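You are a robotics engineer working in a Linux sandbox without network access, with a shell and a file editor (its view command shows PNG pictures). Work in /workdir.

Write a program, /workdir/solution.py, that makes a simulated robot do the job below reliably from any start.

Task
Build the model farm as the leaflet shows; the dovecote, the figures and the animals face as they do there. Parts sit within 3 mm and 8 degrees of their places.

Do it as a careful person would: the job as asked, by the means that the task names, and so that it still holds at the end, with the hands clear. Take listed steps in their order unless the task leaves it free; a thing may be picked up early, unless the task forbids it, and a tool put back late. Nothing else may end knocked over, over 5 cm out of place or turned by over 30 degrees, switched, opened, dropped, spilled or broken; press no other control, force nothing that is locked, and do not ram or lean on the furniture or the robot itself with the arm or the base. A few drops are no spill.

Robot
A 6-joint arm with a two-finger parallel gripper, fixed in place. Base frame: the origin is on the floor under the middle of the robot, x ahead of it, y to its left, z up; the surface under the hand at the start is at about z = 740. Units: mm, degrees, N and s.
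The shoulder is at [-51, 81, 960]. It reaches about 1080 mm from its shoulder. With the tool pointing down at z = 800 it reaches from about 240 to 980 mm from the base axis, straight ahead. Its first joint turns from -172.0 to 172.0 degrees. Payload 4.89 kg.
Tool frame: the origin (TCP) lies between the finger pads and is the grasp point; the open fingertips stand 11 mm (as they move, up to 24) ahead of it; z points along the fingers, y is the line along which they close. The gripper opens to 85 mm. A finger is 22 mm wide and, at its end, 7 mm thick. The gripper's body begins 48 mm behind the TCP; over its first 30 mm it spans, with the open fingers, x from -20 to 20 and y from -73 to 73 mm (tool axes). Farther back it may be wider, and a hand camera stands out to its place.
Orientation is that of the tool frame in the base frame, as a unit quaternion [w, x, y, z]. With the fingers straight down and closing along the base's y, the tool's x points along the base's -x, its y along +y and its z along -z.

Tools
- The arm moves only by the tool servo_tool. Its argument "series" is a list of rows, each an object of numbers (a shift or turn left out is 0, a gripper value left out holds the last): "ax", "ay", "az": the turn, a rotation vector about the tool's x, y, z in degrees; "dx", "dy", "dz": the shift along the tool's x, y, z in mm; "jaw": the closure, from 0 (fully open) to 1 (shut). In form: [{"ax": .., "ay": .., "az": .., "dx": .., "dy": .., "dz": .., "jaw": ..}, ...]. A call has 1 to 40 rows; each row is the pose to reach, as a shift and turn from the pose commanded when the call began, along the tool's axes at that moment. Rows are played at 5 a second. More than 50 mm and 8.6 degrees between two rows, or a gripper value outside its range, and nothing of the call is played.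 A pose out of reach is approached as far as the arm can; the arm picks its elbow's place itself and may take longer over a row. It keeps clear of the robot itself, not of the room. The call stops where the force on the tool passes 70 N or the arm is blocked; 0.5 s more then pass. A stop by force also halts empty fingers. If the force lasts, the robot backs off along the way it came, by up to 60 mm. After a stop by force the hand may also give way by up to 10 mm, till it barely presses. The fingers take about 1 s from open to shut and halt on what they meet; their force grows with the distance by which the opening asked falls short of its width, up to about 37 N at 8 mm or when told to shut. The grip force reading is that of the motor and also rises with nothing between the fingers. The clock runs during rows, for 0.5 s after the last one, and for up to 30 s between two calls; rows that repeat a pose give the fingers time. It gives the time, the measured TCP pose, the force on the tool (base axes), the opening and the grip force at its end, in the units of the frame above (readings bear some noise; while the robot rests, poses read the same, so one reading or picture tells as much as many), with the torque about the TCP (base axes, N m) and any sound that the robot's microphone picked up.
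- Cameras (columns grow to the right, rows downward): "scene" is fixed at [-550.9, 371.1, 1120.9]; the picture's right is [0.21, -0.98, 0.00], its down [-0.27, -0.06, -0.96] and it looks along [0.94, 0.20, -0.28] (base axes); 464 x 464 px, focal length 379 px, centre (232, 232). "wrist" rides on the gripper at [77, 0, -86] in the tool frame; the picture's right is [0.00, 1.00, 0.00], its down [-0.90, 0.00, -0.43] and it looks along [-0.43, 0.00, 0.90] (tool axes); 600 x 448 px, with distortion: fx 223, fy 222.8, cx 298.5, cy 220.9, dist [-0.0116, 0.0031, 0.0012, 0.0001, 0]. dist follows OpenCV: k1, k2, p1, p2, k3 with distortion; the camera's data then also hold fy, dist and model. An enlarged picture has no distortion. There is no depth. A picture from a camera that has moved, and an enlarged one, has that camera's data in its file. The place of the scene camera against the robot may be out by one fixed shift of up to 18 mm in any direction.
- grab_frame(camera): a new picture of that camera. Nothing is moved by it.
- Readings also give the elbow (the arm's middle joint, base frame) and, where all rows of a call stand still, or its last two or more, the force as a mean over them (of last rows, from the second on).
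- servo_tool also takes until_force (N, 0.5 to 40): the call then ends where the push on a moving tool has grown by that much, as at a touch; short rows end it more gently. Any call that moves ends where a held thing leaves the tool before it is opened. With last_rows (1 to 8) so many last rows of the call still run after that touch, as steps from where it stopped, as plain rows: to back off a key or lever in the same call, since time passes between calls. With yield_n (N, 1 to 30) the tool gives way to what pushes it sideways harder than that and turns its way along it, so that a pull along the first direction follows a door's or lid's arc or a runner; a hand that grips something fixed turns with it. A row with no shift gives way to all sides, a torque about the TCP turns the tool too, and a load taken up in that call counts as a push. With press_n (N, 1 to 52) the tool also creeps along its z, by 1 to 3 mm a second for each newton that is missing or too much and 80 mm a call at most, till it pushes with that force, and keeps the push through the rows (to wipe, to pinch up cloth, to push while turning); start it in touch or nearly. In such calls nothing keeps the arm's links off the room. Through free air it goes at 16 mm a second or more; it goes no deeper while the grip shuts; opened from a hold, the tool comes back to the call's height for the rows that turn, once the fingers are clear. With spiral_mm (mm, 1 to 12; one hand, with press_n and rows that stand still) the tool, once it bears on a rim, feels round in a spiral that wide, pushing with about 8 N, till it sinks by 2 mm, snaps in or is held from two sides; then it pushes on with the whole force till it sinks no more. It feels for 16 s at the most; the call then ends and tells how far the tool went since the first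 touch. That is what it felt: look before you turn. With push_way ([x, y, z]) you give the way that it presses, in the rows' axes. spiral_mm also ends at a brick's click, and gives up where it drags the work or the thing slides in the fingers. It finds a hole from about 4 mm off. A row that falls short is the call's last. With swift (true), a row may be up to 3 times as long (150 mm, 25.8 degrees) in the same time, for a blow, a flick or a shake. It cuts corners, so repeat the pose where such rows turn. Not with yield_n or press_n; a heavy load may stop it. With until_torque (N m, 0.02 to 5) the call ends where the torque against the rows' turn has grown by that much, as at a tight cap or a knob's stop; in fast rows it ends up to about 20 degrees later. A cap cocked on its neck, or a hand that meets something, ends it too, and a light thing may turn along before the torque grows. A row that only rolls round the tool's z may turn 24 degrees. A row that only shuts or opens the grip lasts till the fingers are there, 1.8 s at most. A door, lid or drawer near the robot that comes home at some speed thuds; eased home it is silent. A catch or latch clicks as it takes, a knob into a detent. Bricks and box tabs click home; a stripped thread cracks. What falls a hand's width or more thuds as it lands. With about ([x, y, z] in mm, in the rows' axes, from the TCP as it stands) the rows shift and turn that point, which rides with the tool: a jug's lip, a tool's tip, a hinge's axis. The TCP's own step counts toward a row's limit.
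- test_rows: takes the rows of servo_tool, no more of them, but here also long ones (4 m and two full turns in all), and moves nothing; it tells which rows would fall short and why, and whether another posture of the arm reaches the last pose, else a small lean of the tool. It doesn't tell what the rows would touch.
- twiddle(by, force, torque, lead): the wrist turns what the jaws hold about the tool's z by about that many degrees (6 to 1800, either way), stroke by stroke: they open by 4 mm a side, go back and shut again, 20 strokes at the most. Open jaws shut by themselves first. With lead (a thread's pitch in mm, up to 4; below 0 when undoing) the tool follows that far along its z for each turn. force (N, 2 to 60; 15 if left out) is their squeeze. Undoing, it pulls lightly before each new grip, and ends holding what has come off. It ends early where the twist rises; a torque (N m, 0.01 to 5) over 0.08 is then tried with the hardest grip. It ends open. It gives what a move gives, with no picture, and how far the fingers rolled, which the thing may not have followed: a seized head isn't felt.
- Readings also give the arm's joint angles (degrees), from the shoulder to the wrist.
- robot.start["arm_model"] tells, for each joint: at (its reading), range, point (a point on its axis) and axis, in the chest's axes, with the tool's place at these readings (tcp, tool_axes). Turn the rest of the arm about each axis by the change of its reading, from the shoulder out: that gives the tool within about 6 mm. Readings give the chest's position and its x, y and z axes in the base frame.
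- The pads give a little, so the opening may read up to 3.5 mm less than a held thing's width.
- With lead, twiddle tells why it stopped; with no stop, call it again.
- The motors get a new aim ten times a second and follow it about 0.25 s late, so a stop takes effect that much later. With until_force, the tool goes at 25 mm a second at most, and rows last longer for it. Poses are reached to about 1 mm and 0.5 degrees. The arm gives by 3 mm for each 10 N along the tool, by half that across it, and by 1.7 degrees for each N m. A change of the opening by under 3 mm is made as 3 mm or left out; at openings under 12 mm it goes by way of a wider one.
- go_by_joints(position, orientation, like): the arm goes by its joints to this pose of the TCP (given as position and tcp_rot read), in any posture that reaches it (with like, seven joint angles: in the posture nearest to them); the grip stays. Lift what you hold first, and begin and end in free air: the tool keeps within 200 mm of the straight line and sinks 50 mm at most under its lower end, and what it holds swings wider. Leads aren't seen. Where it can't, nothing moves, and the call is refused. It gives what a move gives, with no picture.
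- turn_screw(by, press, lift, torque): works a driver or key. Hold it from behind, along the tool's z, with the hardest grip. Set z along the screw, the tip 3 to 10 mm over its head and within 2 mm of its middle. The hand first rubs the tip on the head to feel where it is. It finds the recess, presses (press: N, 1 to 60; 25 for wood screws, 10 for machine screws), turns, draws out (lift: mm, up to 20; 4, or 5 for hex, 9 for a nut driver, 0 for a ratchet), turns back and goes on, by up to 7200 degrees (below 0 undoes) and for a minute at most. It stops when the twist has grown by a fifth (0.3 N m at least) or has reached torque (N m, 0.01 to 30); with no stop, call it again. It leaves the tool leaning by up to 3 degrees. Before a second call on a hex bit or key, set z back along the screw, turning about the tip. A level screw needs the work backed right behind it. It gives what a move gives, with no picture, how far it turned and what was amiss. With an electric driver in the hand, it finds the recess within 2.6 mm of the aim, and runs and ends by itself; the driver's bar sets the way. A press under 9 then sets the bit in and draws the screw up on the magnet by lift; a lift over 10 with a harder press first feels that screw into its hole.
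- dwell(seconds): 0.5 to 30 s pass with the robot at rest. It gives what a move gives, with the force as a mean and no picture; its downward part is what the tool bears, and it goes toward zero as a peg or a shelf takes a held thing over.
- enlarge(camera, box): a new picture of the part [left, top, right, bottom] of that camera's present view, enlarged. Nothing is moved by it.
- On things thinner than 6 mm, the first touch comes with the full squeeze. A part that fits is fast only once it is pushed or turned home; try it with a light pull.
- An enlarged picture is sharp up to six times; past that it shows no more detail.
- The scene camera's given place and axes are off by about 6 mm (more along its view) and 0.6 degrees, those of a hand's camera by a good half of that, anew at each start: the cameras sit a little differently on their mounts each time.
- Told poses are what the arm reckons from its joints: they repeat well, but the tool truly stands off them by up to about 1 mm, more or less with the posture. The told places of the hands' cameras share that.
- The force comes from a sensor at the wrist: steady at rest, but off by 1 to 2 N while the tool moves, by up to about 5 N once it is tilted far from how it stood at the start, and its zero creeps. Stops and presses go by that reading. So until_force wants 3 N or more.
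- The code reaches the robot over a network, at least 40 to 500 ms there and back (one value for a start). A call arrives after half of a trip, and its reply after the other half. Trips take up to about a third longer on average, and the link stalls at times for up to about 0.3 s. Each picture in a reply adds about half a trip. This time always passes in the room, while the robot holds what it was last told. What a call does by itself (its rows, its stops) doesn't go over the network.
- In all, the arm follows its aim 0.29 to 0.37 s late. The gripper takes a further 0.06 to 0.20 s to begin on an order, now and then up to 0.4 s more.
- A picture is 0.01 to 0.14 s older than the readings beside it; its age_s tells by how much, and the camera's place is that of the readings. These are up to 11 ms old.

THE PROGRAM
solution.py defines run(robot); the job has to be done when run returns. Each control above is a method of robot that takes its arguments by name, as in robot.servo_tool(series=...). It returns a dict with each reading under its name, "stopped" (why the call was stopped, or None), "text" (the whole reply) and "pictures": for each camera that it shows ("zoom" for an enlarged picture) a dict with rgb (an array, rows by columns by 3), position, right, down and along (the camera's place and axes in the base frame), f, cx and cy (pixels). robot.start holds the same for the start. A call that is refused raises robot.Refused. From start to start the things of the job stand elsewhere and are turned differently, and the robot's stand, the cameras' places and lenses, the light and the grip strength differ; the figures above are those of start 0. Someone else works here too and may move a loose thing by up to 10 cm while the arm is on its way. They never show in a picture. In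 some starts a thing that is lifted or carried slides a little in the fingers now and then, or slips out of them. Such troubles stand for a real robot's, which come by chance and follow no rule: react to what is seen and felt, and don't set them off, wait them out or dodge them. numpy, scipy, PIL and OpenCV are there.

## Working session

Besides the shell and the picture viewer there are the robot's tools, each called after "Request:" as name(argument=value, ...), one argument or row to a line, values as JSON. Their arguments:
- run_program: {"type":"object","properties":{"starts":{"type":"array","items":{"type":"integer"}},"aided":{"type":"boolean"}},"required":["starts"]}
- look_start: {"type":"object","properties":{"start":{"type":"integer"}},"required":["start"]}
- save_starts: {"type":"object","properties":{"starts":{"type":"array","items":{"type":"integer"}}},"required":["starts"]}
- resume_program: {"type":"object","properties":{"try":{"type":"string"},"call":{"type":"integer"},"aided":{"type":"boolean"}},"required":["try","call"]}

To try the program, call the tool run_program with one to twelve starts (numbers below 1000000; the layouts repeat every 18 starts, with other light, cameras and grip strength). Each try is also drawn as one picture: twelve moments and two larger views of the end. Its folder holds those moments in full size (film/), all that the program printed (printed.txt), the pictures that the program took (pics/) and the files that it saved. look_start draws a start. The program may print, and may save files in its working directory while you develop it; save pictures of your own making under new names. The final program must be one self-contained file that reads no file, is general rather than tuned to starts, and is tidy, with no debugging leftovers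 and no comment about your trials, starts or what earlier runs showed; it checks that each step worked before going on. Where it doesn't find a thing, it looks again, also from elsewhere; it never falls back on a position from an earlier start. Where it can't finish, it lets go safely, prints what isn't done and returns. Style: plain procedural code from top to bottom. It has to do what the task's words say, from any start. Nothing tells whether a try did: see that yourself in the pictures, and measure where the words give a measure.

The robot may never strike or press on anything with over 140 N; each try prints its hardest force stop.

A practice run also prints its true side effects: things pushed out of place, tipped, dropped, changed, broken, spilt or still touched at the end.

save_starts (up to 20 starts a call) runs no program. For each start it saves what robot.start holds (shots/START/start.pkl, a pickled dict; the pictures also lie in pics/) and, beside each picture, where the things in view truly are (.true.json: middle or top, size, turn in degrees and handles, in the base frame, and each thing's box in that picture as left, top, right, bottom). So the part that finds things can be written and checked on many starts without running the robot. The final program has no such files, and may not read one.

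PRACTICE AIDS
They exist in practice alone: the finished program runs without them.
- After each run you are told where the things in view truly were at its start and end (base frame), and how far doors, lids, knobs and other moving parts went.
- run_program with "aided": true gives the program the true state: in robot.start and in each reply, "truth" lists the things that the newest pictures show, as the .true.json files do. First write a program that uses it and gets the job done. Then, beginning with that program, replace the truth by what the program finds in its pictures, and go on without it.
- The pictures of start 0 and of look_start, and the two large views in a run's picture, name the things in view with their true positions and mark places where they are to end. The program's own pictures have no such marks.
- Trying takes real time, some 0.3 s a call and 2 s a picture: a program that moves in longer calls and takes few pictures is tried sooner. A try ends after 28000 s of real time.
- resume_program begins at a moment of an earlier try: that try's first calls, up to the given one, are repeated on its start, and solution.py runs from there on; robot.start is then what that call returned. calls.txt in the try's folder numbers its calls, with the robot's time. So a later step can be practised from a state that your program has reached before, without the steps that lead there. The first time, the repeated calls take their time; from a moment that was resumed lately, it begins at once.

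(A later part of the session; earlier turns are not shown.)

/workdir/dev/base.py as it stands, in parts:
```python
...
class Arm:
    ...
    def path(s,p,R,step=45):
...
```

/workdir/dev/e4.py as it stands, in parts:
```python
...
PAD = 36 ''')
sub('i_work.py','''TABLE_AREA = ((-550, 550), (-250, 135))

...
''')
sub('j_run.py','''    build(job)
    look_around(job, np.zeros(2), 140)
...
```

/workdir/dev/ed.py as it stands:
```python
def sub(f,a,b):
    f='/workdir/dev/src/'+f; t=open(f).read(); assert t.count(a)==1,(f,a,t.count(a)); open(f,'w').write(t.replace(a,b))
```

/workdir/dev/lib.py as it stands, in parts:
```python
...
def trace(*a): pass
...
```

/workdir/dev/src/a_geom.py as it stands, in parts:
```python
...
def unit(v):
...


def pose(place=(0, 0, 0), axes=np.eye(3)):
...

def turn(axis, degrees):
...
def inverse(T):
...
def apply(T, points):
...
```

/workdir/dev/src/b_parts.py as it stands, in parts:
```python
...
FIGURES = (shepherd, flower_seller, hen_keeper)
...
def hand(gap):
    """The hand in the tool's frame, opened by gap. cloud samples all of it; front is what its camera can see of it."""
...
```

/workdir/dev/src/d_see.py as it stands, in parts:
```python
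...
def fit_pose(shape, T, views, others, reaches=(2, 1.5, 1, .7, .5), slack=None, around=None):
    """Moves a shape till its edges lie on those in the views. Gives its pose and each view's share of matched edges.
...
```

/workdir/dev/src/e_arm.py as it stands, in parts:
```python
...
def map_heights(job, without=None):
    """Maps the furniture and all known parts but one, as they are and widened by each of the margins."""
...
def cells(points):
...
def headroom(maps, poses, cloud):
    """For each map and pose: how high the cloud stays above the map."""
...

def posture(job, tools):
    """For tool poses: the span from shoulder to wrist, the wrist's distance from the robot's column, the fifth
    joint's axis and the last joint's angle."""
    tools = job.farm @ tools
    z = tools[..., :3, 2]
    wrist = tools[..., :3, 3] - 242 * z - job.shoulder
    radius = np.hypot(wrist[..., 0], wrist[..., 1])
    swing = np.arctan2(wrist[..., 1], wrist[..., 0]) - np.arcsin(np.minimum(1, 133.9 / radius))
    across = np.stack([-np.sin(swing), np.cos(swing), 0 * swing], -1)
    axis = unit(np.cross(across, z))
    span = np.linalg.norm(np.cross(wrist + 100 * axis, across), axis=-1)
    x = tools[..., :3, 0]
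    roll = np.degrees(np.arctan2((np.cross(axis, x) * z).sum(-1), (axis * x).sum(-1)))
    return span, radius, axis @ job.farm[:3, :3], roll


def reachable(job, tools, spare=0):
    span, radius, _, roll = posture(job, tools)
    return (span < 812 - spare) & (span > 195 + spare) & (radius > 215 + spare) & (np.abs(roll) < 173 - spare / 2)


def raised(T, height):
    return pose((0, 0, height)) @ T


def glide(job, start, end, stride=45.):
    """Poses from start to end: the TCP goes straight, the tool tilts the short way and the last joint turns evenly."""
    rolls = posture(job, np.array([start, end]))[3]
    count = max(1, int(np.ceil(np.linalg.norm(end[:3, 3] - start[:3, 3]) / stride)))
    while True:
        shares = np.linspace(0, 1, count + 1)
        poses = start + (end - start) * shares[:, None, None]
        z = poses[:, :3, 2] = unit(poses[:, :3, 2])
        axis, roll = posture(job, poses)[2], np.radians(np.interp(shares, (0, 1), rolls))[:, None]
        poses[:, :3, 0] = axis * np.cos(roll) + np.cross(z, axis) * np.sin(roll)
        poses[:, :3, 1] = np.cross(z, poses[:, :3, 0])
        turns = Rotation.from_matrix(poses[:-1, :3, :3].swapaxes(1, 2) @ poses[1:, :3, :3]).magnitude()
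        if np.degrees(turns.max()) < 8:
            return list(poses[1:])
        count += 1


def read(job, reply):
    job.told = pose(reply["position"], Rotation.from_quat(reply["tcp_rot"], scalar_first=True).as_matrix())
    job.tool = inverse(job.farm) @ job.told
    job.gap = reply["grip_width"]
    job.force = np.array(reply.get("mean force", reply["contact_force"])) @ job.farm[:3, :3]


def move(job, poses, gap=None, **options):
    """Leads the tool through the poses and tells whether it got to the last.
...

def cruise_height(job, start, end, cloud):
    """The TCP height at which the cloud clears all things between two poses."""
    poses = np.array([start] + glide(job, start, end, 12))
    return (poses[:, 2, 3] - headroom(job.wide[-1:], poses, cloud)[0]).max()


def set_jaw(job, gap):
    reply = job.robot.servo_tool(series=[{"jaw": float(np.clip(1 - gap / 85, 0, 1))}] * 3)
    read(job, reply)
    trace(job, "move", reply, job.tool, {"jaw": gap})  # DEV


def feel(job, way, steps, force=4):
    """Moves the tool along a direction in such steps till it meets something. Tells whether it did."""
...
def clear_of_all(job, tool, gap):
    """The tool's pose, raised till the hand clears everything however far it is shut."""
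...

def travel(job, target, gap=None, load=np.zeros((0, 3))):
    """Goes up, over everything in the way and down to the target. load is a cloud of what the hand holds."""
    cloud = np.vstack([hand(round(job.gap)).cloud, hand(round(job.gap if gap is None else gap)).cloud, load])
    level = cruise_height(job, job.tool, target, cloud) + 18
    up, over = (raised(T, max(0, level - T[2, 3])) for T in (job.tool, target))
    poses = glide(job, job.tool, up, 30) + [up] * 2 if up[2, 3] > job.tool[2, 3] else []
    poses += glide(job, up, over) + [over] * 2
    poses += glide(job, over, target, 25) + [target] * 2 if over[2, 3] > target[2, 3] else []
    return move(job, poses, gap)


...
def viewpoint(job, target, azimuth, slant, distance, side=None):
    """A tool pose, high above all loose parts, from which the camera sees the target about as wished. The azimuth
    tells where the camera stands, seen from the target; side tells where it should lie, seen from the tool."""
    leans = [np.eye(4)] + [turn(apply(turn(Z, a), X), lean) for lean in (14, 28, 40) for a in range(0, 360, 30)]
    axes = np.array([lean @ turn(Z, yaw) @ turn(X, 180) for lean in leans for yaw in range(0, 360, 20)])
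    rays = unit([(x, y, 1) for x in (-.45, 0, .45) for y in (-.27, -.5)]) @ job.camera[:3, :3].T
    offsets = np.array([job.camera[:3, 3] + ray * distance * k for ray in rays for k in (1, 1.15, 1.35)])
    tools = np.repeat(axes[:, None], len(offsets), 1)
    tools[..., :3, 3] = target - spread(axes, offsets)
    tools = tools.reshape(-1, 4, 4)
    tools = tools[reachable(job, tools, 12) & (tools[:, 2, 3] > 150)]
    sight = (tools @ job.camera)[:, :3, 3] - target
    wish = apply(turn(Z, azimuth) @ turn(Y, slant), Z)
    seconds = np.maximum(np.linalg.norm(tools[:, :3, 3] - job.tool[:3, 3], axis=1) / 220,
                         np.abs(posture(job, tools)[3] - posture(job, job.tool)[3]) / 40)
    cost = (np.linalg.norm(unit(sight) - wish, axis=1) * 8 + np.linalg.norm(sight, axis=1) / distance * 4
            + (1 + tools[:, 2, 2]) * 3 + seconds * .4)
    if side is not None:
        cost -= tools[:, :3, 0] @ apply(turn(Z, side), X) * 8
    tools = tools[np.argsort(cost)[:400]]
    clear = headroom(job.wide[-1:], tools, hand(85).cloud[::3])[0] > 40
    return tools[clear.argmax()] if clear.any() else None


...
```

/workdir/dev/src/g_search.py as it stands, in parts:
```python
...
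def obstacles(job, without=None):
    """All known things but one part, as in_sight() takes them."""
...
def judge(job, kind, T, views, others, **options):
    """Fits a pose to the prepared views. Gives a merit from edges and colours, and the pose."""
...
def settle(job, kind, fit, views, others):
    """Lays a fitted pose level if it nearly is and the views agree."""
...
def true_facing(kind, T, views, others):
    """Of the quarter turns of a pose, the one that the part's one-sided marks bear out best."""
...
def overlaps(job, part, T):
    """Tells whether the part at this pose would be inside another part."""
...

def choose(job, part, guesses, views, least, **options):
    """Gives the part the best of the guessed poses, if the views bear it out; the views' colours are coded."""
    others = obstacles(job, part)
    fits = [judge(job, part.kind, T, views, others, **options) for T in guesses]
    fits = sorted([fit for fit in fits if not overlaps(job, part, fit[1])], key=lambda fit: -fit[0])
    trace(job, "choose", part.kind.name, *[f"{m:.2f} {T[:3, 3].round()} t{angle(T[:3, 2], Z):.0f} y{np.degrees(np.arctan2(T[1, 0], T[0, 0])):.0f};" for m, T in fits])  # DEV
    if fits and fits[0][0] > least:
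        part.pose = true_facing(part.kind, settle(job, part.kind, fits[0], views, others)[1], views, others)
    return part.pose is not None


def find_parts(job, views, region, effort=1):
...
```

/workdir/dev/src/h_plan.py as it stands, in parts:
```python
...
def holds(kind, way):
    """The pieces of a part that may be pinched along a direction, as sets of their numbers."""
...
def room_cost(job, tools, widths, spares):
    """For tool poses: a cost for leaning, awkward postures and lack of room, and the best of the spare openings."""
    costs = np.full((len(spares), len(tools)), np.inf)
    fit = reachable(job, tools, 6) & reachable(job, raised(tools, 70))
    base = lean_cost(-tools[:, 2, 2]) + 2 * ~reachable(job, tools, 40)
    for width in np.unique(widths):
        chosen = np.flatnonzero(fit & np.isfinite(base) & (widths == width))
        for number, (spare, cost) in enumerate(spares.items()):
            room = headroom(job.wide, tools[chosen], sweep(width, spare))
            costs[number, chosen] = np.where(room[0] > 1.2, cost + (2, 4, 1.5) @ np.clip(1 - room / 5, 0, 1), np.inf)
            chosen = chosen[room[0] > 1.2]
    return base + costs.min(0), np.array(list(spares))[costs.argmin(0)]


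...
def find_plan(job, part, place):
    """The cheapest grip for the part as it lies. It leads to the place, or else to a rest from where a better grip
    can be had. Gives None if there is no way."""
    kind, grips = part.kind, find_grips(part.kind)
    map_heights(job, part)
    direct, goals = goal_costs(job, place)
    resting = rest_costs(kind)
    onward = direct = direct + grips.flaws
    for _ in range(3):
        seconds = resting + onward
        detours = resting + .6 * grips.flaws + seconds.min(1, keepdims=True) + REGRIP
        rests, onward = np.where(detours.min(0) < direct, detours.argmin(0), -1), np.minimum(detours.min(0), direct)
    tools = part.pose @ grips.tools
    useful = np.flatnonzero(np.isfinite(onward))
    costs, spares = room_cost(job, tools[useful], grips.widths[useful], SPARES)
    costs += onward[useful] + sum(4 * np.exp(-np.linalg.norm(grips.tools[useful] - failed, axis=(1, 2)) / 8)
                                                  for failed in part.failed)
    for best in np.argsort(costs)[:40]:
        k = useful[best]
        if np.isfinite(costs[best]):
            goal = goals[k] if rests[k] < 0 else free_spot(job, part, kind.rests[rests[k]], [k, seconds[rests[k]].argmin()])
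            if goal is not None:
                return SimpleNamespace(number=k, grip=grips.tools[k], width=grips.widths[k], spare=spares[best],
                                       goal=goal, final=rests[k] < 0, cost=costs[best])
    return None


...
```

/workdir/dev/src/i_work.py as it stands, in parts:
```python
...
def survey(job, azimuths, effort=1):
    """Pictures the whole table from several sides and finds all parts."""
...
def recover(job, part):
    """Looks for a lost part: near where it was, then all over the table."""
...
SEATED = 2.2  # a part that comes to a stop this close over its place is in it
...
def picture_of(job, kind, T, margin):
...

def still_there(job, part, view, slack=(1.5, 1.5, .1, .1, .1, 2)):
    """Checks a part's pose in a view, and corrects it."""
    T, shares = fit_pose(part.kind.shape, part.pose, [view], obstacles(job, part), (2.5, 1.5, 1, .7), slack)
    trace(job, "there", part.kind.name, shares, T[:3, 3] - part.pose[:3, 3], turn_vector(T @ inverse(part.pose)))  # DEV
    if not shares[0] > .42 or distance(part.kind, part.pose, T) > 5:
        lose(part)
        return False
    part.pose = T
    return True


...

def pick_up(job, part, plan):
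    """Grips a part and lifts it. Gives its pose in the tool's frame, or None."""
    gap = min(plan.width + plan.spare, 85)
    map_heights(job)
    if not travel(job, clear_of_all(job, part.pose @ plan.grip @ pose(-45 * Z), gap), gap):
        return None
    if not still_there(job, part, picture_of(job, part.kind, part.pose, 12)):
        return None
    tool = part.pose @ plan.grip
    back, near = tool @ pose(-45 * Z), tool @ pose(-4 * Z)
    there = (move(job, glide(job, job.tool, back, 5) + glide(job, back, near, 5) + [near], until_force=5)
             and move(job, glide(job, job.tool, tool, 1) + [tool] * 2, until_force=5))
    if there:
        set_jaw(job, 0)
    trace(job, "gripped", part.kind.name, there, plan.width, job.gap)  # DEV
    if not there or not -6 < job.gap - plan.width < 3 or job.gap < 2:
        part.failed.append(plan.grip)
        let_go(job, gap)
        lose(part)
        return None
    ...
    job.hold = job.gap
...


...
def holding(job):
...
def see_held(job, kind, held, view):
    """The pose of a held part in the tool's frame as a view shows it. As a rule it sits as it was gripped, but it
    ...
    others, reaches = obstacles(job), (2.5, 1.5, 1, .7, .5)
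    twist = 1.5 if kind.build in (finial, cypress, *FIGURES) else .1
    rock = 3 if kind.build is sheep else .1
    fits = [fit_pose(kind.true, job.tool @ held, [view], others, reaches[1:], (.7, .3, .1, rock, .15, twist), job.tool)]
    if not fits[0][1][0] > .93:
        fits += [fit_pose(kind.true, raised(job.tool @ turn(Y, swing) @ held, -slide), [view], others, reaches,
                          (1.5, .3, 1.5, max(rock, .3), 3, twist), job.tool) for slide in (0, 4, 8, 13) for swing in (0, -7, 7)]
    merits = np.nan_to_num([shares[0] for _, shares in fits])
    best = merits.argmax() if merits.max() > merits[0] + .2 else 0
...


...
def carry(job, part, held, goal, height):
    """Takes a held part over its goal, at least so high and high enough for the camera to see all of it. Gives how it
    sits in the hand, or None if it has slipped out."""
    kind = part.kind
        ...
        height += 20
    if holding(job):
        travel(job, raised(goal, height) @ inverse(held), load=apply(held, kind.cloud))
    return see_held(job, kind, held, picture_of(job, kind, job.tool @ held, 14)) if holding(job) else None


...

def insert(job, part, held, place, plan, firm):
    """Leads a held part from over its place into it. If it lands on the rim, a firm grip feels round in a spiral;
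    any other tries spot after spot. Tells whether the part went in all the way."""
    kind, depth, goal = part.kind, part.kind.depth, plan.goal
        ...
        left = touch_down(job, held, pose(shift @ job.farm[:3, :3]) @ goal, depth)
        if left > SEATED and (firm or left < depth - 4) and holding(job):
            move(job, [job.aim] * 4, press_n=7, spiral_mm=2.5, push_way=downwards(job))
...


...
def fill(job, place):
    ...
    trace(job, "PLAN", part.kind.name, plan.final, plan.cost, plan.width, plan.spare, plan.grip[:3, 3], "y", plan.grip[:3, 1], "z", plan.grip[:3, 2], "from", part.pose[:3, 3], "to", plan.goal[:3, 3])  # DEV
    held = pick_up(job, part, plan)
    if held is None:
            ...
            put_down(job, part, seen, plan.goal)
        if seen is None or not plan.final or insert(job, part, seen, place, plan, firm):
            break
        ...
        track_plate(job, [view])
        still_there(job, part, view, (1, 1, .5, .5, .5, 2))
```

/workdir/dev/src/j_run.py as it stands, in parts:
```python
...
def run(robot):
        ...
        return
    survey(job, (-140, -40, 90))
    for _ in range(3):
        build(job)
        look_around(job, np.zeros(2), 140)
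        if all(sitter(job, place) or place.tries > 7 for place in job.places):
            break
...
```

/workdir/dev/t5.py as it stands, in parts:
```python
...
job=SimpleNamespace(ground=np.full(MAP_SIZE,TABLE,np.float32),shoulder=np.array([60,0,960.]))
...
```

```bash
cd /workdir/dev; cat > /tmp/e1.py <<'E'
import sys; sys.path.insert(0,'/workdir/dev')
from ed import sub
f='src/e_arm.py'
s=open(f).read()
a=s.index('def posture('); b=s.index('def raised(')
s=s[:a]+'''def posture(job, tools):
    """How the arm stands for tool poses: the angles of its first two joints and its last one, the fifth joint's axis,
    the span from shoulder to wrist and the wrist's distance from the robot's column."""
    tools = job.farm @ tools
    x, z = tools[..., :3, 0], tools[..., :3, 2]
    wrist = tools[..., :3, 3] - 242 * z - job.shoulder
    radius = np.hypot(wrist[..., 0], wrist[..., 1])
    swing = np.arctan2(wrist[..., 1], wrist[..., 0]) - np.arcsin(np.minimum(1, 133.9 / radius))
    across = np.stack([-np.sin(swing), np.cos(swing), 0 * swing], -1)
    axis = unit(np.cross(across, z))
    ahead, up = ((wrist + 100 * axis) * np.cross(across, Z)).sum(-1), (wrist + 100 * axis)[..., 2]
    span = np.hypot(ahead, up)
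    tilt = np.arctan2(ahead, up) - np.arccos(np.clip((425 ** 2 + span ** 2 - 392 ** 2) / (2 * 425 * span), -1, 1))
    roll = np.arctan2((np.cross(axis, x) * z).sum(-1), (axis * x).sum(-1))
    return SimpleNamespace(swing=np.degrees(swing), tilt=np.degrees(tilt), roll=np.degrees(roll),
                           axis=axis @ job.farm[:3, :3], span=span, radius=radius)


def reachable(job, tools, spare=0):
    """Which tool poses lie within the joints' ranges, with the upper arm clear of the robot's body."""
    arm = posture(job, tools)
    return ((arm.span < 812 - spare) & (arm.span > 195 + spare) & (arm.radius > 215 + spare)
            & (np.abs(arm.roll) < 173 - spare / 2)
            & (arm.tilt > np.interp(arm.swing, (20, 24, 45, 72, 110), (-90, -22, -14, -12, 2)) + spare / 6))


'''+s[b:]
a=s.index('def glide('); b=s.index('def read(')
s=s[:a]+'''def glide(job, start, end, stride=45., bow=0):
    """Poses from start to end: the tool tilts the short way, the last joint turns evenly and the TCP goes straight, or
    in a bow away from the robot."""
    rolls = posture(job, np.array([start, end])).roll
    outward = unit(((start + end)[:3, 3] / 2 - apply(inverse(job.farm), job.shoulder)) * (1, 1, 0))
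    count = max(1, int(np.ceil((np.linalg.norm(end[:3, 3] - start[:3, 3]) + 2 * abs(bow)) / stride)))
    while True:
        shares = np.linspace(0, 1, count + 1)
        poses = start + (end - start) * shares[:, None, None]
        poses[:, :3, 3] += bow * np.sin(np.pi * shares)[:, None] * outward
        z = poses[:, :3, 2] = unit(poses[:, :3, 2])
        axis, roll = posture(job, poses).axis, np.radians(np.interp(shares, (0, 1), rolls))[:, None]
        poses[:, :3, 0] = axis * np.cos(roll) + np.cross(z, axis) * np.sin(roll)
        poses[:, :3, 1] = np.cross(z, poses[:, :3, 0])
        turns = Rotation.from_matrix(poses[:-1, :3, :3].swapaxes(1, 2) @ poses[1:, :3, :3]).magnitude()
        if np.degrees(turns.max()) < 8 or count > 300:
            return list(poses[1:])
        count += 1


'''+s[b:]
a=s.index('def cruise_height('); b=s.index('def set_jaw(')
s=s[:a]+s[b:]
a=s.index('def travel('); b=s.index('# ----',a)
s=s[:a]+'''def route(job, target, cloud, bow):
    """Poses that lead up, over everything in the cloud's way and down to the target."""
    line = np.array([job.tool] + glide(job, job.tool, target, 11, bow))
    levels = ndimage.maximum_filter1d(line[:, 2, 3] - headroom(job.wide[-1:], line, cloud)[0] + 18, 13)
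    levels = np.maximum(levels, line[:, 2, 3])
    line[:, 2, 3] = np.minimum(np.maximum.accumulate(levels), np.maximum.accumulate(levels[::-1])[::-1])
    poses = glide(job, job.tool, line[0], 30) + [line[0]] * 2 if line[0, 2, 3] > job.tool[2, 3] else []
    stops = np.r_[0:len(line) - 1:4, len(line) - 1]
    poses += [T for start, end in zip(line[stops], line[stops[1:]]) for T in glide(job, start, end, 48)] + [line[-1]] * 2
    return poses + (glide(job, line[-1], target, 25) + [target] * 2 if line[-1, 2, 3] > target[2, 3] else [])


def travel(job, target, gap=None, load=np.zeros((0, 3))):
    """Goes to the target by the route that keeps within reach best. load is a cloud of what the hand holds."""
    cloud = np.vstack([hand(round(job.gap)).cloud, hand(round(job.gap if gap is None else gap)).cloud, load])
    routes = []
    for bow in (0, 60, -60, 120, -120, 200):
        poses = route(job, target, cloud, bow)
        routes.append((np.sum(~reachable(job, np.array(poses))), poses))
        if routes[-1][0] == 0:
            break
    if len(routes) > 1:  # DEV
        trace(job, "routes", [int(r[0]) for r in routes])  # DEV
    return move(job, min(routes, key=lambda entry: entry[0])[1], gap)


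'''+s[b:]
s=s.replace("np.abs(posture(job, tools)[3] - posture(job, job.tool)[3]) / 40","np.abs(posture(job, tools).roll - posture(job, job.tool).roll) / 40")
open(f,'w').write(s)
sub('src/h_plan.py',"fit = reachable(job, tools, 6) & reachable(job, raised(tools, 70))",
"fit = reachable(job, tools, 6) & reachable(job, raised(tools, 70)) & reachable(job, raised(tools @ pose(-45 * Z), 70))")
E
python /tmp/e1.py; grep -n "posture(" src/*.py t*.py | cut -c1-140; cat ed.py; cat sm.py; cat hc.py
```

```text
src/e_arm.py:60:def posture(job, tools):
src/e_arm.py:80:    arm = posture(job, tools)
src/e_arm.py:93:    rolls = posture(job, np.array([start, end])).roll
src/e_arm.py:101:        axis, roll = posture(job, poses).axis, np.radians(np.interp(shares, (0, 1), rolls))[:, None]
src/e_arm.py:222:                         np.abs(posture(job, tools).roll - posture(job, job.tool).roll) / 40)
t15.py:5:    sp,rad,ax,roll=posture(job,T); w=T[:3,3]-242*T[:3,2]-S
t8.py:10:    print(g.tools[k][:3,3].round(),desc(tools[k]),'w',g.widths[k],f'flaw{g.flaws[k]:.1f} goal{direct[k]:.1f} pick{c[k]:.1f}',sp[k],
def sub(f,a,b):
    f='/workdir/dev/src/'+f; t=open(f).read(); assert t.count(a)==1,(f,a,t.count(a)); open(f,'w').write(t.replace(a,b))
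import sys,re
# compact per-attempt summary
for run in sys.argv[1:]:
    print('==',run); line=''; snap=0
    for l in open(f'/workdir/runs/{run}/trace.txt'):
        if l.startswith('  snap'): snap=l.split()[1]
        m=re.match(r'\[(\d+)s real \d+ cpu \d+\] (.*)',l)
        if not m:
            if l.startswith('  mv') and 'until_force' not in l and re.search(r'\] gap [\d.]+ [\d.]+\s+[a-zA-Z]',l): line+=' !'+re.split(r'gap [\d.]+ [\d.]+',l)[1].strip()[:60]
            continue
        t,r=m.groups(); r=re.sub(r'\s+',' ',r); n=[float(x) for x in re.findall(r'-?\d+\.?\d*',r)]
        if r.startswith('PLAN'):
            if line: print(line)
            q=re.match(r'PLAN (.*) (True|False) ',r); line=f"{t} {q[1]}{'' if q[2]=='True' else ' HOP'} c{n[0]:.0f} w{n[1]:.0f}"
        elif r.startswith('there'): line+=f' T{n[0]:.2f}'[0:6] if 'nan' not in r else ' Tnan'
        elif r.startswith('gripped'): line+=f" g{n[1]}"+('' if 'True' in r else '(blocked)')
        elif r.startswith('held'): line+=f' h{n[1]:.2f}' if n[0]==0 else f' H#{snap}:{n[1]:.2f}>{n[2]:.2f}[{n[3]:.0f},{n[5]:.0f},{n[7]:.0f}d]'
        elif r.startswith('seat'): line+=f' s{n[0]:.2f}' if 'nan' not in r else ' snan'
        elif r.startswith('down'): line+=f' d{n[0]:.1f}'
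        elif r.startswith('spiral'): line+=f' SP{n[0]:.1f}'
        elif r.startswith('review'):
            if n[0]<.45 or n[1]>3: line+=f' <{t} lost {r[7:]}>'
        elif r.startswith('choose') and line: line+=f" <{r[7:].split(';')[0]}>"
        elif r.startswith(('no plan','slide','note')): line+=f' <{r}>'
    print(line[:1500])
from lib import *
import re
parts,places=make_parts(model(plate(),area=1e4)); K={p.kind.name:p.kind for p in parts}
NAME={'long wall':'long barn wall','short wall':'short barn wall','post':'barn post','beam':'barn beam','finial':'brass finial','well':'model well','cypress':'model cypress','donkey':'clay donkey','canopy':'well canopy','shepherd':'clay shepherd'}
def cases(run):
    """one record per see_held call"""
    out=[]; placed=[]; cur=[]
    for l in open(f'/workdir/runs/{run}/trace.txt'):
        if l.startswith('  snap'): snap=int(l.split()[1])
        m=re.search(r'PLAN (.*) (True|False) (.*)',l)
        if m:
            if cur and cur[0].final: placed=placed+[(cur[0].kind,cur[0].to)]
            n=[float(x) for x in re.findall(r'-?\d+\.?\d*',m[3])]; k=K[m[1]]; cur=[]; final=m[2]=='True'; to=np.array(n[-3:])
        if '] held' in l:
            H=np.eye(4); H[:3]=np.array(eval(l.split('HELD')[1])).reshape(3,4); H[:3,:3]=Rotation.from_matrix(H[:3,:3]).as_matrix()
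            n=[float(x) for x in re.findall(r'-?\d+\.?\d*',l.split('held')[1].split('HELD')[0])]
            c=SimpleNamespace(run=run,kind=k,prior=H,held=cur[0].held if cur else H,snap=snap,first=not cur,final=final,to=to,best=n[0] if n else 0,placed=[(a.shape,pose(b),.5) for a,b in placed if np.linalg.norm(b-to)>3],left=None)
            cur.append(c); out.append(c)
        if ('] down' in l or '] spiral' in l):
            for c in cur: c.left=float(l.split()[-1])
    return out
def truth_of(c,v):
    if not v.truth: return None
    T=v.tool@c.held; mid=apply(T,c.kind.body.middle)
    ts=[t for t in v.truth if t['name']==NAME.get(c.kind.name,c.kind.name) or t['name'].endswith(c.kind.name)]
    if not ts: return None
    t=min(ts,key=lambda t:np.linalg.norm(t['centre']-mid))
    return (np.array(t['centre'])-mid)@v.tool[:3,:3],t['tilt']-angle(T[:3,2],Z) if abs(t['tilt']-angle(T[:3,2],Z))<90 else t['tilt']-angle(T[:3,2],-Z)
if __name__=='__main__':
  for run in sys.argv[1:]:
    row=[]
    for c in cases(run):
        v=loadv(run,c.snap); t=truth_of(c,v)
        if t is not None and (np.abs(t[0]).max()>1.7 or abs(t[1])>1.6): row.append(f"{c.kind.name}#{c.snap}{t[0].round(0).astype(int).tolist()}t{t[1]:.0f}")
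    print(run,*row)Traceback (most recent call last):
  File "/tmp/e1.py", line 87, in <module>
    sub('src/h_plan.py',"fit = reachable(job, tools, 6) & reachable(job, raised(tools, 70))",
    ~~~^^^^^^^^^^^^^^^^^^^^^^^^^^^^^^^^^^^^^^^^^^^^^^^^^^^^^^^^^^^^^^^^^^^^^^^^^^^^^^^^^^^^^^
    "fit = reachable(job, tools, 6) & reachable(job, raised(tools, 70)) & reachable(job, raised(tools @ pose(-45 * Z), 70))")
    ^^^^^^^^^^^^^^^^^^^^^^^^^^^^^^^^^^^^^^^^^^^^^^^^^^^^^^^^^^^^^^^^^^^^^^^^^^^^^^^^^^^^^^^^^^^^^^^^^^^^^^^^^^^^^^^^^^^^^^^^^
  File "/workdir/dev/ed.py", line 2, in sub
    f='/workdir/dev/src/'+f; t=open(f).read(); assert t.count(a)==1,(f,a,t.count(a)); open(f,'w').write(t.replace(a,b))
                               ~~~~^^^
FileNotFoundError: [Errno 2] No such file or directory: '/workdir/dev/src/src/h_plan.py'
```

```bash
cd /workdir/dev; cat > /tmp/e2.py <<'E'
import sys; sys.path.insert(0,'/workdir/dev')
from ed import sub
sub('h_plan.py',"fit = reachable(job, tools, 6) & reachable(job, raised(tools, 70))",
"fit = reachable(job, tools, 6) & reachable(job, raised(tools, 70)) & reachable(job, raised(tools @ pose(-45 * Z), 70))")
sub('g_search.py','''def choose(job, part, guesses, views, least, **options):
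    """Gives the part the best of the guessed poses, if the views bear it out; the views' colours are coded."""
    others = obstacles(job, part)
    fits = [judge(job, part.kind, T, views, others, **options) for T in guesses]
    fits = sorted([fit for fit in fits if not overlaps(job, part, fit[1])], key=lambda fit: -fit[0])
''','''def borne(job, kind, T):
    """Tells whether the part at this pose touches known things on all sides of its centre, and so can rest there."""
    points = apply(T, kind.cloud)
    touching = (points - apply(T, kind.centre))[points[:, 2] < job.wide[1].take(cells(points)) + 3]
    ways = np.array([apply(turn(Z, heading), X) for heading in range(0, 360, 30)])
    return len(touching) > 0 and (touching @ ways.T).max(0).min() > -8


def choose(job, part, guesses, views, least, **options):
    """Gives the part the best of the guessed poses, if the views bear it out; else a fair guess is kept as a hint."""
    others = obstacles(job, part)
    fits = [judge(job, part.kind, T, views, others, **options) for T in guesses]
    fits = sorted([fit for fit in fits if not overlaps(job, part, fit[1])],
                  key=lambda fit: -fit[0] - .15 * borne(job, part.kind, fit[1]))
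''')
sub('g_search.py','''        part.pose = true_facing(part.kind, settle(job, part.kind, fits[0], views, others)[1], views, others)
    return part.pose is not None
''','''        part.pose = true_facing(part.kind, settle(job, part.kind, fits[0], views, others)[1], views, others)
    elif fits and fits[0][0] > .45 and part.last is None:
        part.last = fits[0][1]
''')
sub('g_search.py','''f"{m:.2f} {T[:3, 3].round()} t{''','''f"{m:.2f}{'' if borne(job, part.kind, T) else 'F'} {T[:3, 3].round()} t{''')
sub('i_work.py','''def still_there(job, part, view, slack=(1.5, 1.5, .1, .1, .1, 2)):
    """Checks a part's pose in a view, and corrects it."""''','''def still_there(job, part, view, least, slack):
    """Checks that at least such a share of a part's edges shows where it should, and corrects its pose."""''')
sub('i_work.py',"if not shares[0] > .42 or","if not shares[0] > least or")
sub('i_work.py','''def pick_up(job, part, plan):
    """Grips a part and lifts it. Gives its pose in the tool's frame, or None."""
    gap = min(plan.width + plan.spare, 85)
    map_heights(job)
    if not travel(job, clear_of_all(job, part.pose @ plan.grip @ pose(-45 * Z), gap), gap):
        return None
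    if not still_there(job, part, picture_of(job, part.kind, part.pose, 12)):
        return None
''','''def pick_up(job, part, plan, tries):
    """Grips a part and lifts it, if it is still where it was seen. Gives its pose in the tool's frame, or None."""
    gap = min(plan.width + plan.spare, 85)
    map_heights(job)
    if not travel(job, clear_of_all(job, part.pose @ plan.grip @ pose(-45 * Z), gap), gap):
        part.failed.append(plan.grip)
        return None
    view = picture_of(job, part.kind, part.pose, 12)
    if not still_there(job, part, view, max(.35, .68 - .08 * tries), (1.5, 1.5, .1, .1, .1, 2)):
        return None
''')
sub('i_work.py',"held = pick_up(job, part, plan)","held = pick_up(job, part, plan, place.tries)")
sub('i_work.py',"still_there(job, part, view, (1, 1, .5, .5, .5, 2))","still_there(job, part, view, .42, (1, 1, .5, .5, .5, 2))")
sub('i_work.py','''    twist = 1.5 if kind.build in (finial, cypress, *FIGURES) else .1
    rock = 3 if kind.build is sheep else .1
    fits = [fit_pose(kind.true, job.tool @ held, [view], others, reaches[1:], (.7, .3, .1, rock, .15, twist), job.tool)]
    if not fits[0][1][0] > .93:
        fits += [fit_pose(kind.true, raised(job.tool @ turn(Y, swing) @ held, -slide), [view], others, reaches,
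                          (1.5, .3, 1.5, max(rock, .3), 3, twist), job.tool) for slide in (0, 4, 8, 13) for swing in (0, -7, 7)]
''','''    twist = 1.5 if kind.build in (finial, cypress, *FIGURES) else .7
    rock = 3 if kind.build is sheep else .7
    fits = [fit_pose(kind.true, job.tool @ held, [view], others, reaches[1:], (1, .6, .5, rock, 2, twist), job.tool)]
    if not fits[0][1][0] > .85:
        fits += [fit_pose(kind.true, raised(job.tool @ turn(Y, swing) @ held, -slide), [view], others, reaches,
                          (1.5, .6, 1.5, rock, 3, twist), job.tool) for slide in (0, 4, 8, 13) for swing in (0, -7, 7)]
''')
sub('i_work.py','''    if holding(job):
        travel(job, raised(goal, height) @ inverse(held), load=apply(held, kind.cloud))
    return see_held(job, kind, held, picture_of(job, kind, job.tool @ held, 14)) if holding(job) else None
''','''    for _ in range(3):
        if holding(job) and travel(job, raised(goal, height) @ inverse(held), load=apply(held, kind.cloud)) and holding(job):
            return see_held(job, kind, held, picture_of(job, kind, job.tool @ held, 14))
    if holding(job):
        feel(job, -Z, [3] * 100)
    return None
''')
sub('i_work.py','''    sits in the hand, or None if it has slipped out."""''','''    sits in the hand, or None if it has slipped out or had to be lowered on the way."""''')
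sub('i_work.py','''def insert(job, part, held, place, plan, firm):
    """Leads a held part from over its place into it. If it lands on the rim, a firm grip feels round in a spiral;
    any other tries spot after spot. Tells whether the part went in all the way."""''','''def insert(job, part, gripped, held, place, plan, firm):
    """Leads a held part from over its place into it. If it lands on the rim, a firm grip feels round in a spiral;
    any other tries spot after spot. Tells whether the part went in all the way.

    gripped and held are the part's poses in the hand as it was taken and as it was last seen."""''')
sub('i_work.py','''        if left > SEATED and (firm or left < depth - 4) and holding(job):''','''        doubtful = left < SEATED < (job.tool @ gripped - goal)[2, 3] - 2
        if (doubtful or left > SEATED and (firm or left < depth - 4)) and holding(job):''')
sub('i_work.py',"insert(job, part, seen, place, plan, firm)","insert(job, part, held, seen, place, plan, firm)")
sub('j_run.py','''    survey(job, (-140, -40, 90))
''','''    survey(job, (-140, -40, 90))
    for part in job.parts:
        if part.pose is None:
            recover(job, part)
''')
E
python /tmp/e2.py; python build.py; timeout 500 python t5.py 9 4 6 7
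```

```text
1826 lines
9 42s
   short wall c18.8 w38+16 at[21.  0. 46.] pick lean30@-170 cam-170 put lean60@-0 cam180
   short wall c9.8 w12+16 at[ 0. 11. 48.] pick lean45@-176 cam4 put lean45@-90 cam-90
   beam NONE
   canopy c30.0 w4+16 at[23. -0. 13.] pick lean54@-28 cam93 put lean50@180 cam180 REST[ -15. -140.] t85
   canopy c9.0 w22+16 at[15.  0. 55.] pick lean40@-0 cam180 put lean45@-0 cam0
   cypress c11.6 w19+16 at[-1.  4. 92.] pick lean15@-165 cam15 put lean15@-165 cam15
4 10s
   short wall c25.3 w38+16 at[23.  0. 41.] pick lean0@0 cam164 put lean0@0 cam150 REST[-343. -184.] t90
   short wall c14.3 w38+16 at[23.  0. 45.] pick lean45@150 cam-30 put lean45@-0 cam0
   short wall c17.4 w38+16 at[25.  0. 64.] pick lean30@165 cam-15 put lean60@-0 cam0
   canopy c11.6 w40+16 at[-0. 13. 69.] pick lean50@-128 cam-128 put lean30@90 cam-90
   cypress c11.6 w19+16 at[-1.  4. 92.] pick lean15@-163 cam17 put lean15@-165 cam15
6 9s
   canopy c14.0 w40+16 at[-0. 25. 58.] pick lean32@-140 cam-24 put lean60@-90 cam-90
   cypress c11.6 w19+16 at[-1.  4. 92.] pick lean15@106 cam-74 put lean15@-165 cam15
7 9s
   short wall c19.4 w38+16 at[25.  0. 64.] pick lean30@-161 cam-161 put lean60@-0 cam180
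   canopy c13.1 w40+16 at[ -0. -20.  55.] pick lean20@-136 cam-136 put lean60@-90 cam90
   cypress c11.6 w19+16 at[-1.  4. 92.] pick lean15@-164 cam16 put lean15@-165 cam15
```

Request:
run_program(
  starts=[1804,1806,1807,1808,1809,1810],
  aided=true,
)

```text
start 1804: the program ran to its end; ended at 874 s after 389 calls; force stops 0; side effects: none; picture: runs/022_start1804/film.png
truly, at the start (base frame, mm): long barn wall middle [354.0, 686.0, 789.0], turned -45.0 degrees; short barn wall middle [223.0, 841.0, 746.0], turned 135.0 degrees; short barn wall middle [113.0, 723.0, 746.0], turned 81.0 degrees; barn post middle [269.0, 672.0, 788.0], turned -45.0 degrees; barn post middle [304.0, 636.0, 788.0], turned -45.0 degrees; clay donkey middle [345.0, 596.0, 780.0], turned -45.0 degrees; barn beam middle [293.0, 349.0, 758.0], turned 113.0 degrees; barn roof middle [220.0, 563.0, 779.0], turned -78.0 degrees; dovecote foot middle [693.0, 325.0, 782.0], turned -45.0 degrees; dovecote loft middle [527.0, 187.0, 777.0], turned -45.0 degrees; dovecote roof middle [583.0, 124.0, 775.0], turned -45.0 degrees; brass finial middle [414.0, 349.0, 773.0], turned 14.0 degrees; model cypress middle [813.0, 226.0, 807.0], turned -45.0 degrees; model cypress middle [764.0, 177.0, 807.0], turned -45.0 degrees; model well middle [750.0, 269.0, 768.0], turned -45.0 degrees; well canopy middle [657.0, 17.0, 759.0], turned -83.0 degrees
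truly, at the end (base frame, mm): long barn wall middle [487.0, 538.0, 799.0], turned -45.0 degrees; short barn wall middle [507.0, 473.0, 799.0], turned -45.0 degrees; short barn wall middle [423.0, 557.0, 799.0], turned 136.0 degrees; barn post middle [477.0, 444.0, 798.0], turned -45.0 degrees; barn post middle [394.0, 527.0, 798.0], turned -135.0 degrees; clay donkey middle [457.0, 504.0, 790.0], turned -45.0 degrees; barn beam middle [436.0, 485.0, 831.0], turned -45.0 degrees; barn roof middle [462.0, 513.0, 857.0], turned 135.0 degrees; dovecote foot middle [580.0, 410.0, 792.0], turned -45.0 degrees; dovecote loft middle [580.0, 410.0, 839.0], turned -45.0 degrees; dovecote roof middle [580.0, 410.0, 879.0], turned -135.0 degrees; brass finial middle [580.0, 410.0, 912.0], turned 78.0 degrees; model cypress middle [554.0, 460.0, 817.0], turned -135.0 degrees; model cypress middle [624.0, 380.0, 817.0], turned -135.0 degrees; model well middle [493.0, 366.0, 778.0], turned -45.0 degrees; well canopy middle [494.0, 366.0, 808.0], turned -45.0 degrees
The farm is built.

start 1806: the program ran to its end; ended at 1306 s after 513 calls; force stops 0; side effects: none; picture: runs/022_start1806/film.png
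truly, at the start (base frame, mm): long barn wall middle [389.0, 721.0, 789.0], turned -45.0 degrees; short barn wall middle [283.0, 824.0, 789.0], turned -51.0 degrees; short barn wall middle [255.0, 750.0, 789.0], turned -45.0 degrees; barn post middle [304.0, 707.0, 788.0], turned -45.0 degrees; barn post middle [339.0, 672.0, 788.0], turned -45.0 degrees; clay donkey middle [272.0, 497.0, 780.0], turned -125.0 degrees; barn beam middle [424.0, 310.0, 758.0], turned 112.0 degrees; barn roof middle [201.0, 621.0, 779.0], turned 73.0 degrees; dovecote foot middle [728.0, 361.0, 782.0], turned -45.0 degrees; dovecote loft middle [562.0, 223.0, 777.0], turned -45.0 degrees; dovecote roof middle [619.0, 159.0, 775.0], turned -45.0 degrees; brass finial middle [457.0, 366.0, 773.0], turned -147.0 degrees; model cypress middle [849.0, 262.0, 807.0], turned -45.0 degrees; model cypress middle [799.0, 212.0, 807.0], turned -45.0 degrees; model well middle [785.0, 304.0, 768.0], turned -45.0 degrees; well canopy middle [622.0, 56.0, 754.0], turned -151.0 degrees
truly, at the end (base frame, mm): long barn wall middle [522.0, 568.0, 799.0], turned -45.0 degrees; short barn wall middle [541.0, 505.0, 799.0], turned -45.0 degrees; short barn wall middle [458.0, 588.0, 799.0], turned -45.0 degrees; barn post middle [512.0, 475.0, 798.0], turned -45.0 degrees; barn post middle [428.0, 558.0, 798.0], turned -135.0 degrees; clay donkey middle [491.0, 535.0, 790.0], turned -46.0 degrees; barn beam middle [471.0, 516.0, 831.0], turned 135.0 degrees; barn roof middle [496.0, 544.0, 857.0], turned -45.0 degrees; dovecote foot middle [614.0, 441.0, 792.0], turned -45.0 degrees; dovecote loft middle [614.0, 441.0, 839.0], turned -45.0 degrees; dovecote roof middle [614.0, 441.0, 879.0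], turned -45.0 degrees; brass finial middle [614.0, 441.0, 912.0], turned -118.0 degrees; model cypress middle [658.0, 412.0, 817.0], turned 136.0 degrees; model cypress middle [588.0, 490.0, 817.0], turned -133.0 degrees; model well middle [528.0, 396.0, 778.0], turned -45.0 degrees; well canopy middle [527.0, 395.0, 809.0], turned 135.0 degrees
The farm is built.

start 1807: the program ran to its end; ended at 1796 s after 656 calls; force stops 0; side effects: none; picture: runs/022_start1807/film.png
truly, at the start (base frame, mm): long barn wall middle [353.0, 686.0, 789.0], turned -45.0 degrees; short barn wall middle [213.0, 818.0, 746.0], turned 58.0 degrees; short barn wall middle [219.0, 714.0, 789.0], turned -45.0 degrees; barn post middle [269.0, 672.0, 788.0], turned -45.0 degrees; barn post middle [304.0, 636.0, 788.0], turned -45.0 degrees; clay donkey middle [345.0, 596.0, 780.0], turned -45.0 degrees; barn beam middle [287.0, 396.0, 758.0], turned -53.0 degrees; barn roof middle [205.0, 549.0, 779.0], turned 28.0 degrees; dovecote foot middle [693.0, 325.0, 782.0], turned -45.0 degrees; dovecote loft middle [527.0, 187.0, 777.0], turned -45.0 degrees; dovecote roof middle [548.0, 94.0, 775.0], turned -100.0 degrees; brass finial middle [486.0, 226.0, 773.0], turned -76.0 degrees; model cypress middle [813.0, 226.0, 807.0], turned -45.0 degrees; model cypress middle [764.0, 177.0, 807.0], turned -45.0 degrees; model well middle [749.0, 269.0, 768.0], turned -45.0 degrees; well canopy middle [621.0, 43.0, 759.0], turned -91.0 degrees
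truly, at the end (base frame, mm): long barn wall middle [486.0, 536.0, 799.0], turned -44.0 degrees; short barn wall middle [421.0, 555.0, 799.0], turned -44.0 degrees; barn post middle [476.0, 442.0, 798.0], turned -44.0 degrees; barn post middle [392.0, 525.0, 798.0], turned 46.0 degrees; clay donkey middle [455.0, 502.0, 790.0], turned -44.0 degrees; barn beam middle [434.0, 482.0, 831.0], turned -45.0 degrees; barn roof middle [460.0, 510.0, 857.0], turned -44.0 degrees; dovecote foot middle [578.0, 410.0, 792.0], turned -44.0 degrees; dovecote loft middle [578.0, 410.0, 839.0], turned -44.0 degrees; dovecote roof middle [579.0, 410.0, 879.0], turned -44.0 degrees; brass finial middle [579.0, 410.0, 912.0], turned -44.0 degrees; model cypress middle [623.0, 380.0, 817.0], turned -44.0 degrees; model cypress middle [552.0, 458.0, 817.0], turned 137.0 degrees; model well middle [492.0, 364.0, 778.0], turned -44.0 degrees; well canopy middle [492.0, 364.0, 808.0], turned 136.0 degrees; clay shepherd middle [358.0, 480.0, 796.0], turned -44.0 degrees
The farm is built.

start 1808: the program ran to its end; ended at 955 s after 411 calls; force stops 0; side effects: none; picture: runs/022_start1808/film.png
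truly, at the start (base frame, mm): long barn wall middle [460.0, 721.0, 789.0], turned -45.0 degrees; short barn wall middle [262.0, 733.0, 789.0], turned -175.0 degrees; short barn wall middle [278.0, 834.0, 746.0], turned 106.0 degrees; barn post middle [375.0, 707.0, 788.0], turned -45.0 degrees; barn post middle [410.0, 672.0, 788.0], turned -45.0 degrees; clay donkey middle [451.0, 631.0, 780.0], turned -45.0 degrees; barn beam middle [456.0, 378.0, 758.0], turned -32.0 degrees; barn roof middle [327.0, 580.0, 779.0], turned -40.0 degrees; dovecote foot middle [799.0, 361.0, 782.0], turned -45.0 degrees; dovecote loft middle [633.0, 223.0, 777.0], turned -45.0 degrees; dovecote roof middle [689.0, 159.0, 775.0], turned -45.0 degrees; brass finial middle [590.0, 190.0, 773.0], turned 42.0 degrees; model cypress middle [919.0, 262.0, 807.0], turned -45.0 degrees; model cypress middle [870.0, 212.0, 807.0], turned -45.0 degrees; model well middle [856.0, 304.0, 768.0], turned -45.0 degrees; well canopy middle [551.0, 221.0, 759.0], turned -98.0 degrees
truly, at the end (base frame, mm): long barn wall middle [594.0, 572.0, 799.0], turned -45.0 degrees; short barn wall middle [530.0, 592.0, 799.0], turned -45.0 degrees; short barn wall middle [614.0, 509.0, 799.0], turned -45.0 degrees; barn post middle [584.0, 479.0, 798.0], turned -135.0 degrees; barn post middle [500.0, 562.0, 798.0], turned -135.0 degrees; clay donkey middle [564.0, 539.0, 790.0], turned -45.0 degrees; barn beam middle [543.0, 520.0, 831.0], turned -45.0 degrees; barn roof middle [570.0, 547.0, 857.0], turned -45.0 degrees; dovecote foot middle [686.0, 445.0, 792.0], turned -45.0 degrees; dovecote loft middle [686.0, 445.0, 839.0], turned -45.0 degrees; dovecote roof middle [686.0, 445.0, 879.0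], turned -45.0 degrees; brass finial middle [685.0, 446.0, 912.0], turned -54.0 degrees; model cypress middle [661.0, 494.0, 817.0], turned -45.0 degrees; model cypress middle [730.0, 416.0, 817.0], turned 45.0 degrees; model well middle [599.0, 401.0, 778.0], turned 135.0 degrees; well canopy middle [600.0, 401.0, 808.0], turned 135.0 degrees
The farm is built.

start 1809: the program ran to its end; ended at 1321 s after 569 calls; force stops 0; side effects: none; picture: runs/022_start1809/film.png
truly, at the start (base frame, mm): long barn wall middle [353.0, 686.0, 789.0], turned -45.0 degrees; short barn wall middle [117.0, 725.0, 759.0], turned -131.0 degrees; short barn wall middle [192.0, 799.0, 746.0], turned 145.0 degrees; barn post middle [269.0, 672.0, 788.0], turned -45.0 degrees; barn post middle [304.0, 636.0, 788.0], turned -45.0 degrees; clay donkey middle [345.0, 596.0, 780.0], turned -45.0 degrees; barn beam middle [320.0, 286.0, 746.0], turned 133.0 degrees; barn roof middle [232.0, 557.0, 779.0], turned -78.0 degrees; dovecote foot middle [693.0, 325.0, 782.0], turned -45.0 degrees; dovecote loft middle [527.0, 187.0, 777.0], turned -45.0 degrees; dovecote roof middle [564.0, 104.0, 775.0], turned 18.0 degrees; brass finial middle [618.0, 320.0, 773.0], turned -24.0 degrees; model cypress middle [813.0, 226.0, 807.0], turned -45.0 degrees; model cypress middle [764.0, 177.0, 807.0], turned -45.0 degrees; model well middle [749.0, 269.0, 768.0], turned -45.0 degrees; well canopy middle [794.0, 98.0, 763.0], turned 78.0 degrees
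truly, at the end (base frame, mm): long barn wall middle [487.0, 538.0, 799.0], turned -45.0 degrees; short barn wall middle [423.0, 558.0, 799.0], turned 136.0 degrees; short barn wall middle [507.0, 474.0, 799.0], turned -45.0 degrees; barn post middle [394.0, 528.0, 798.0], turned 46.0 degrees; barn post middle [477.0, 444.0, 798.0], turned 45.0 degrees; clay donkey middle [457.0, 505.0, 790.0], turned -45.0 degrees; barn beam middle [436.0, 485.0, 831.0], turned 135.0 degrees; barn roof middle [462.0, 512.0, 857.0], turned -45.0 degrees; dovecote foot middle [580.0, 411.0, 792.0], turned -45.0 degrees; dovecote loft middle [580.0, 411.0, 839.0], turned -45.0 degrees; dovecote roof middle [580.0, 410.0, 879.0], turned -45.0 degrees; brass finial middle [580.0, 411.0, 912.0], turned -153.0 degrees; model cypress middle [554.0, 461.0, 817.0], turned -137.0 degrees; model cypress middle [624.0, 382.0, 817.0], turned -135.0 degrees; model well middle [492.0, 366.0, 778.0], turned -45.0 degrees; well canopy middle [492.0, 366.0, 808.0], turned 135.0 degrees
The farm is built.

start 1810: the program ran to its end; ended at 1261 s after 598 calls; force stops 0; side effects: none; picture: runs/022_start1810/film.png
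truly, at the start (base frame, mm): long barn wall middle [283.0, 615.0, 789.0], turned -45.0 degrees; short barn wall middle [202.0, 697.0, 789.0], turned -45.0 degrees; short barn wall middle [103.0, 606.0, 789.0], turned -60.0 degrees; barn post middle [198.0, 601.0, 788.0], turned -45.0 degrees; barn post middle [233.0, 566.0, 788.0], turned -45.0 degrees; clay donkey middle [274.0, 525.0, 780.0], turned -45.0 degrees; barn beam middle [312.0, 185.0, 758.0], turned 128.0 degrees; barn roof middle [127.0, 443.0, 779.0], turned -102.0 degrees; dovecote foot middle [622.0, 255.0, 782.0], turned -45.0 degrees; dovecote loft middle [456.0, 117.0, 777.0], turned -45.0 degrees; dovecote roof middle [513.0, 53.0, 775.0], turned -45.0 degrees; brass finial middle [360.0, 257.0, 773.0], turned -73.0 degrees; model cypress middle [742.0, 156.0, 807.0], turned -45.0 degrees; model cypress middle [693.0, 106.0, 807.0], turned -45.0 degrees; model well middle [679.0, 198.0, 768.0], turned -45.0 degrees; well canopy middle [625.0, -120.0, 747.0], turned 40.0 degrees
truly, at the end (base frame, mm): short barn wall middle [435.0, 401.0, 799.0], turned 135.0 degrees; short barn wall middle [353.0, 485.0, 799.0], turned 135.0 degrees; barn post middle [322.0, 456.0, 798.0], turned 45.0 degrees; barn post middle [405.0, 371.0, 798.0], turned -136.0 degrees; clay donkey middle [385.0, 432.0, 790.0], turned -46.0 degrees; barn beam middle [364.0, 414.0, 831.0], turned 134.0 degrees; barn roof middle [391.0, 440.0, 857.0], turned 134.0 degrees; dovecote foot middle [507.0, 337.0, 792.0], turned -46.0 degrees; dovecote loft middle [507.0, 337.0, 839.0], turned -45.0 degrees; dovecote roof middle [507.0, 337.0, 879.0], turned 135.0 degrees; brass finial middle [508.0, 336.0, 912.0], turned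 135.0 degrees; model cypress middle [551.0, 306.0, 817.0], turned 134.0 degrees; model cypress middle [482.0, 387.0, 817.0], turned -136.0 degrees; model well middle [420.0, 293.0, 778.0], turned -46.0 degrees; well canopy middle [422.0, 295.0, 808.0], turned -46.0 degrees; clay shepherd middle [288.0, 412.0, 796.0], turned -45.0 degrees
Not done: canopy
```

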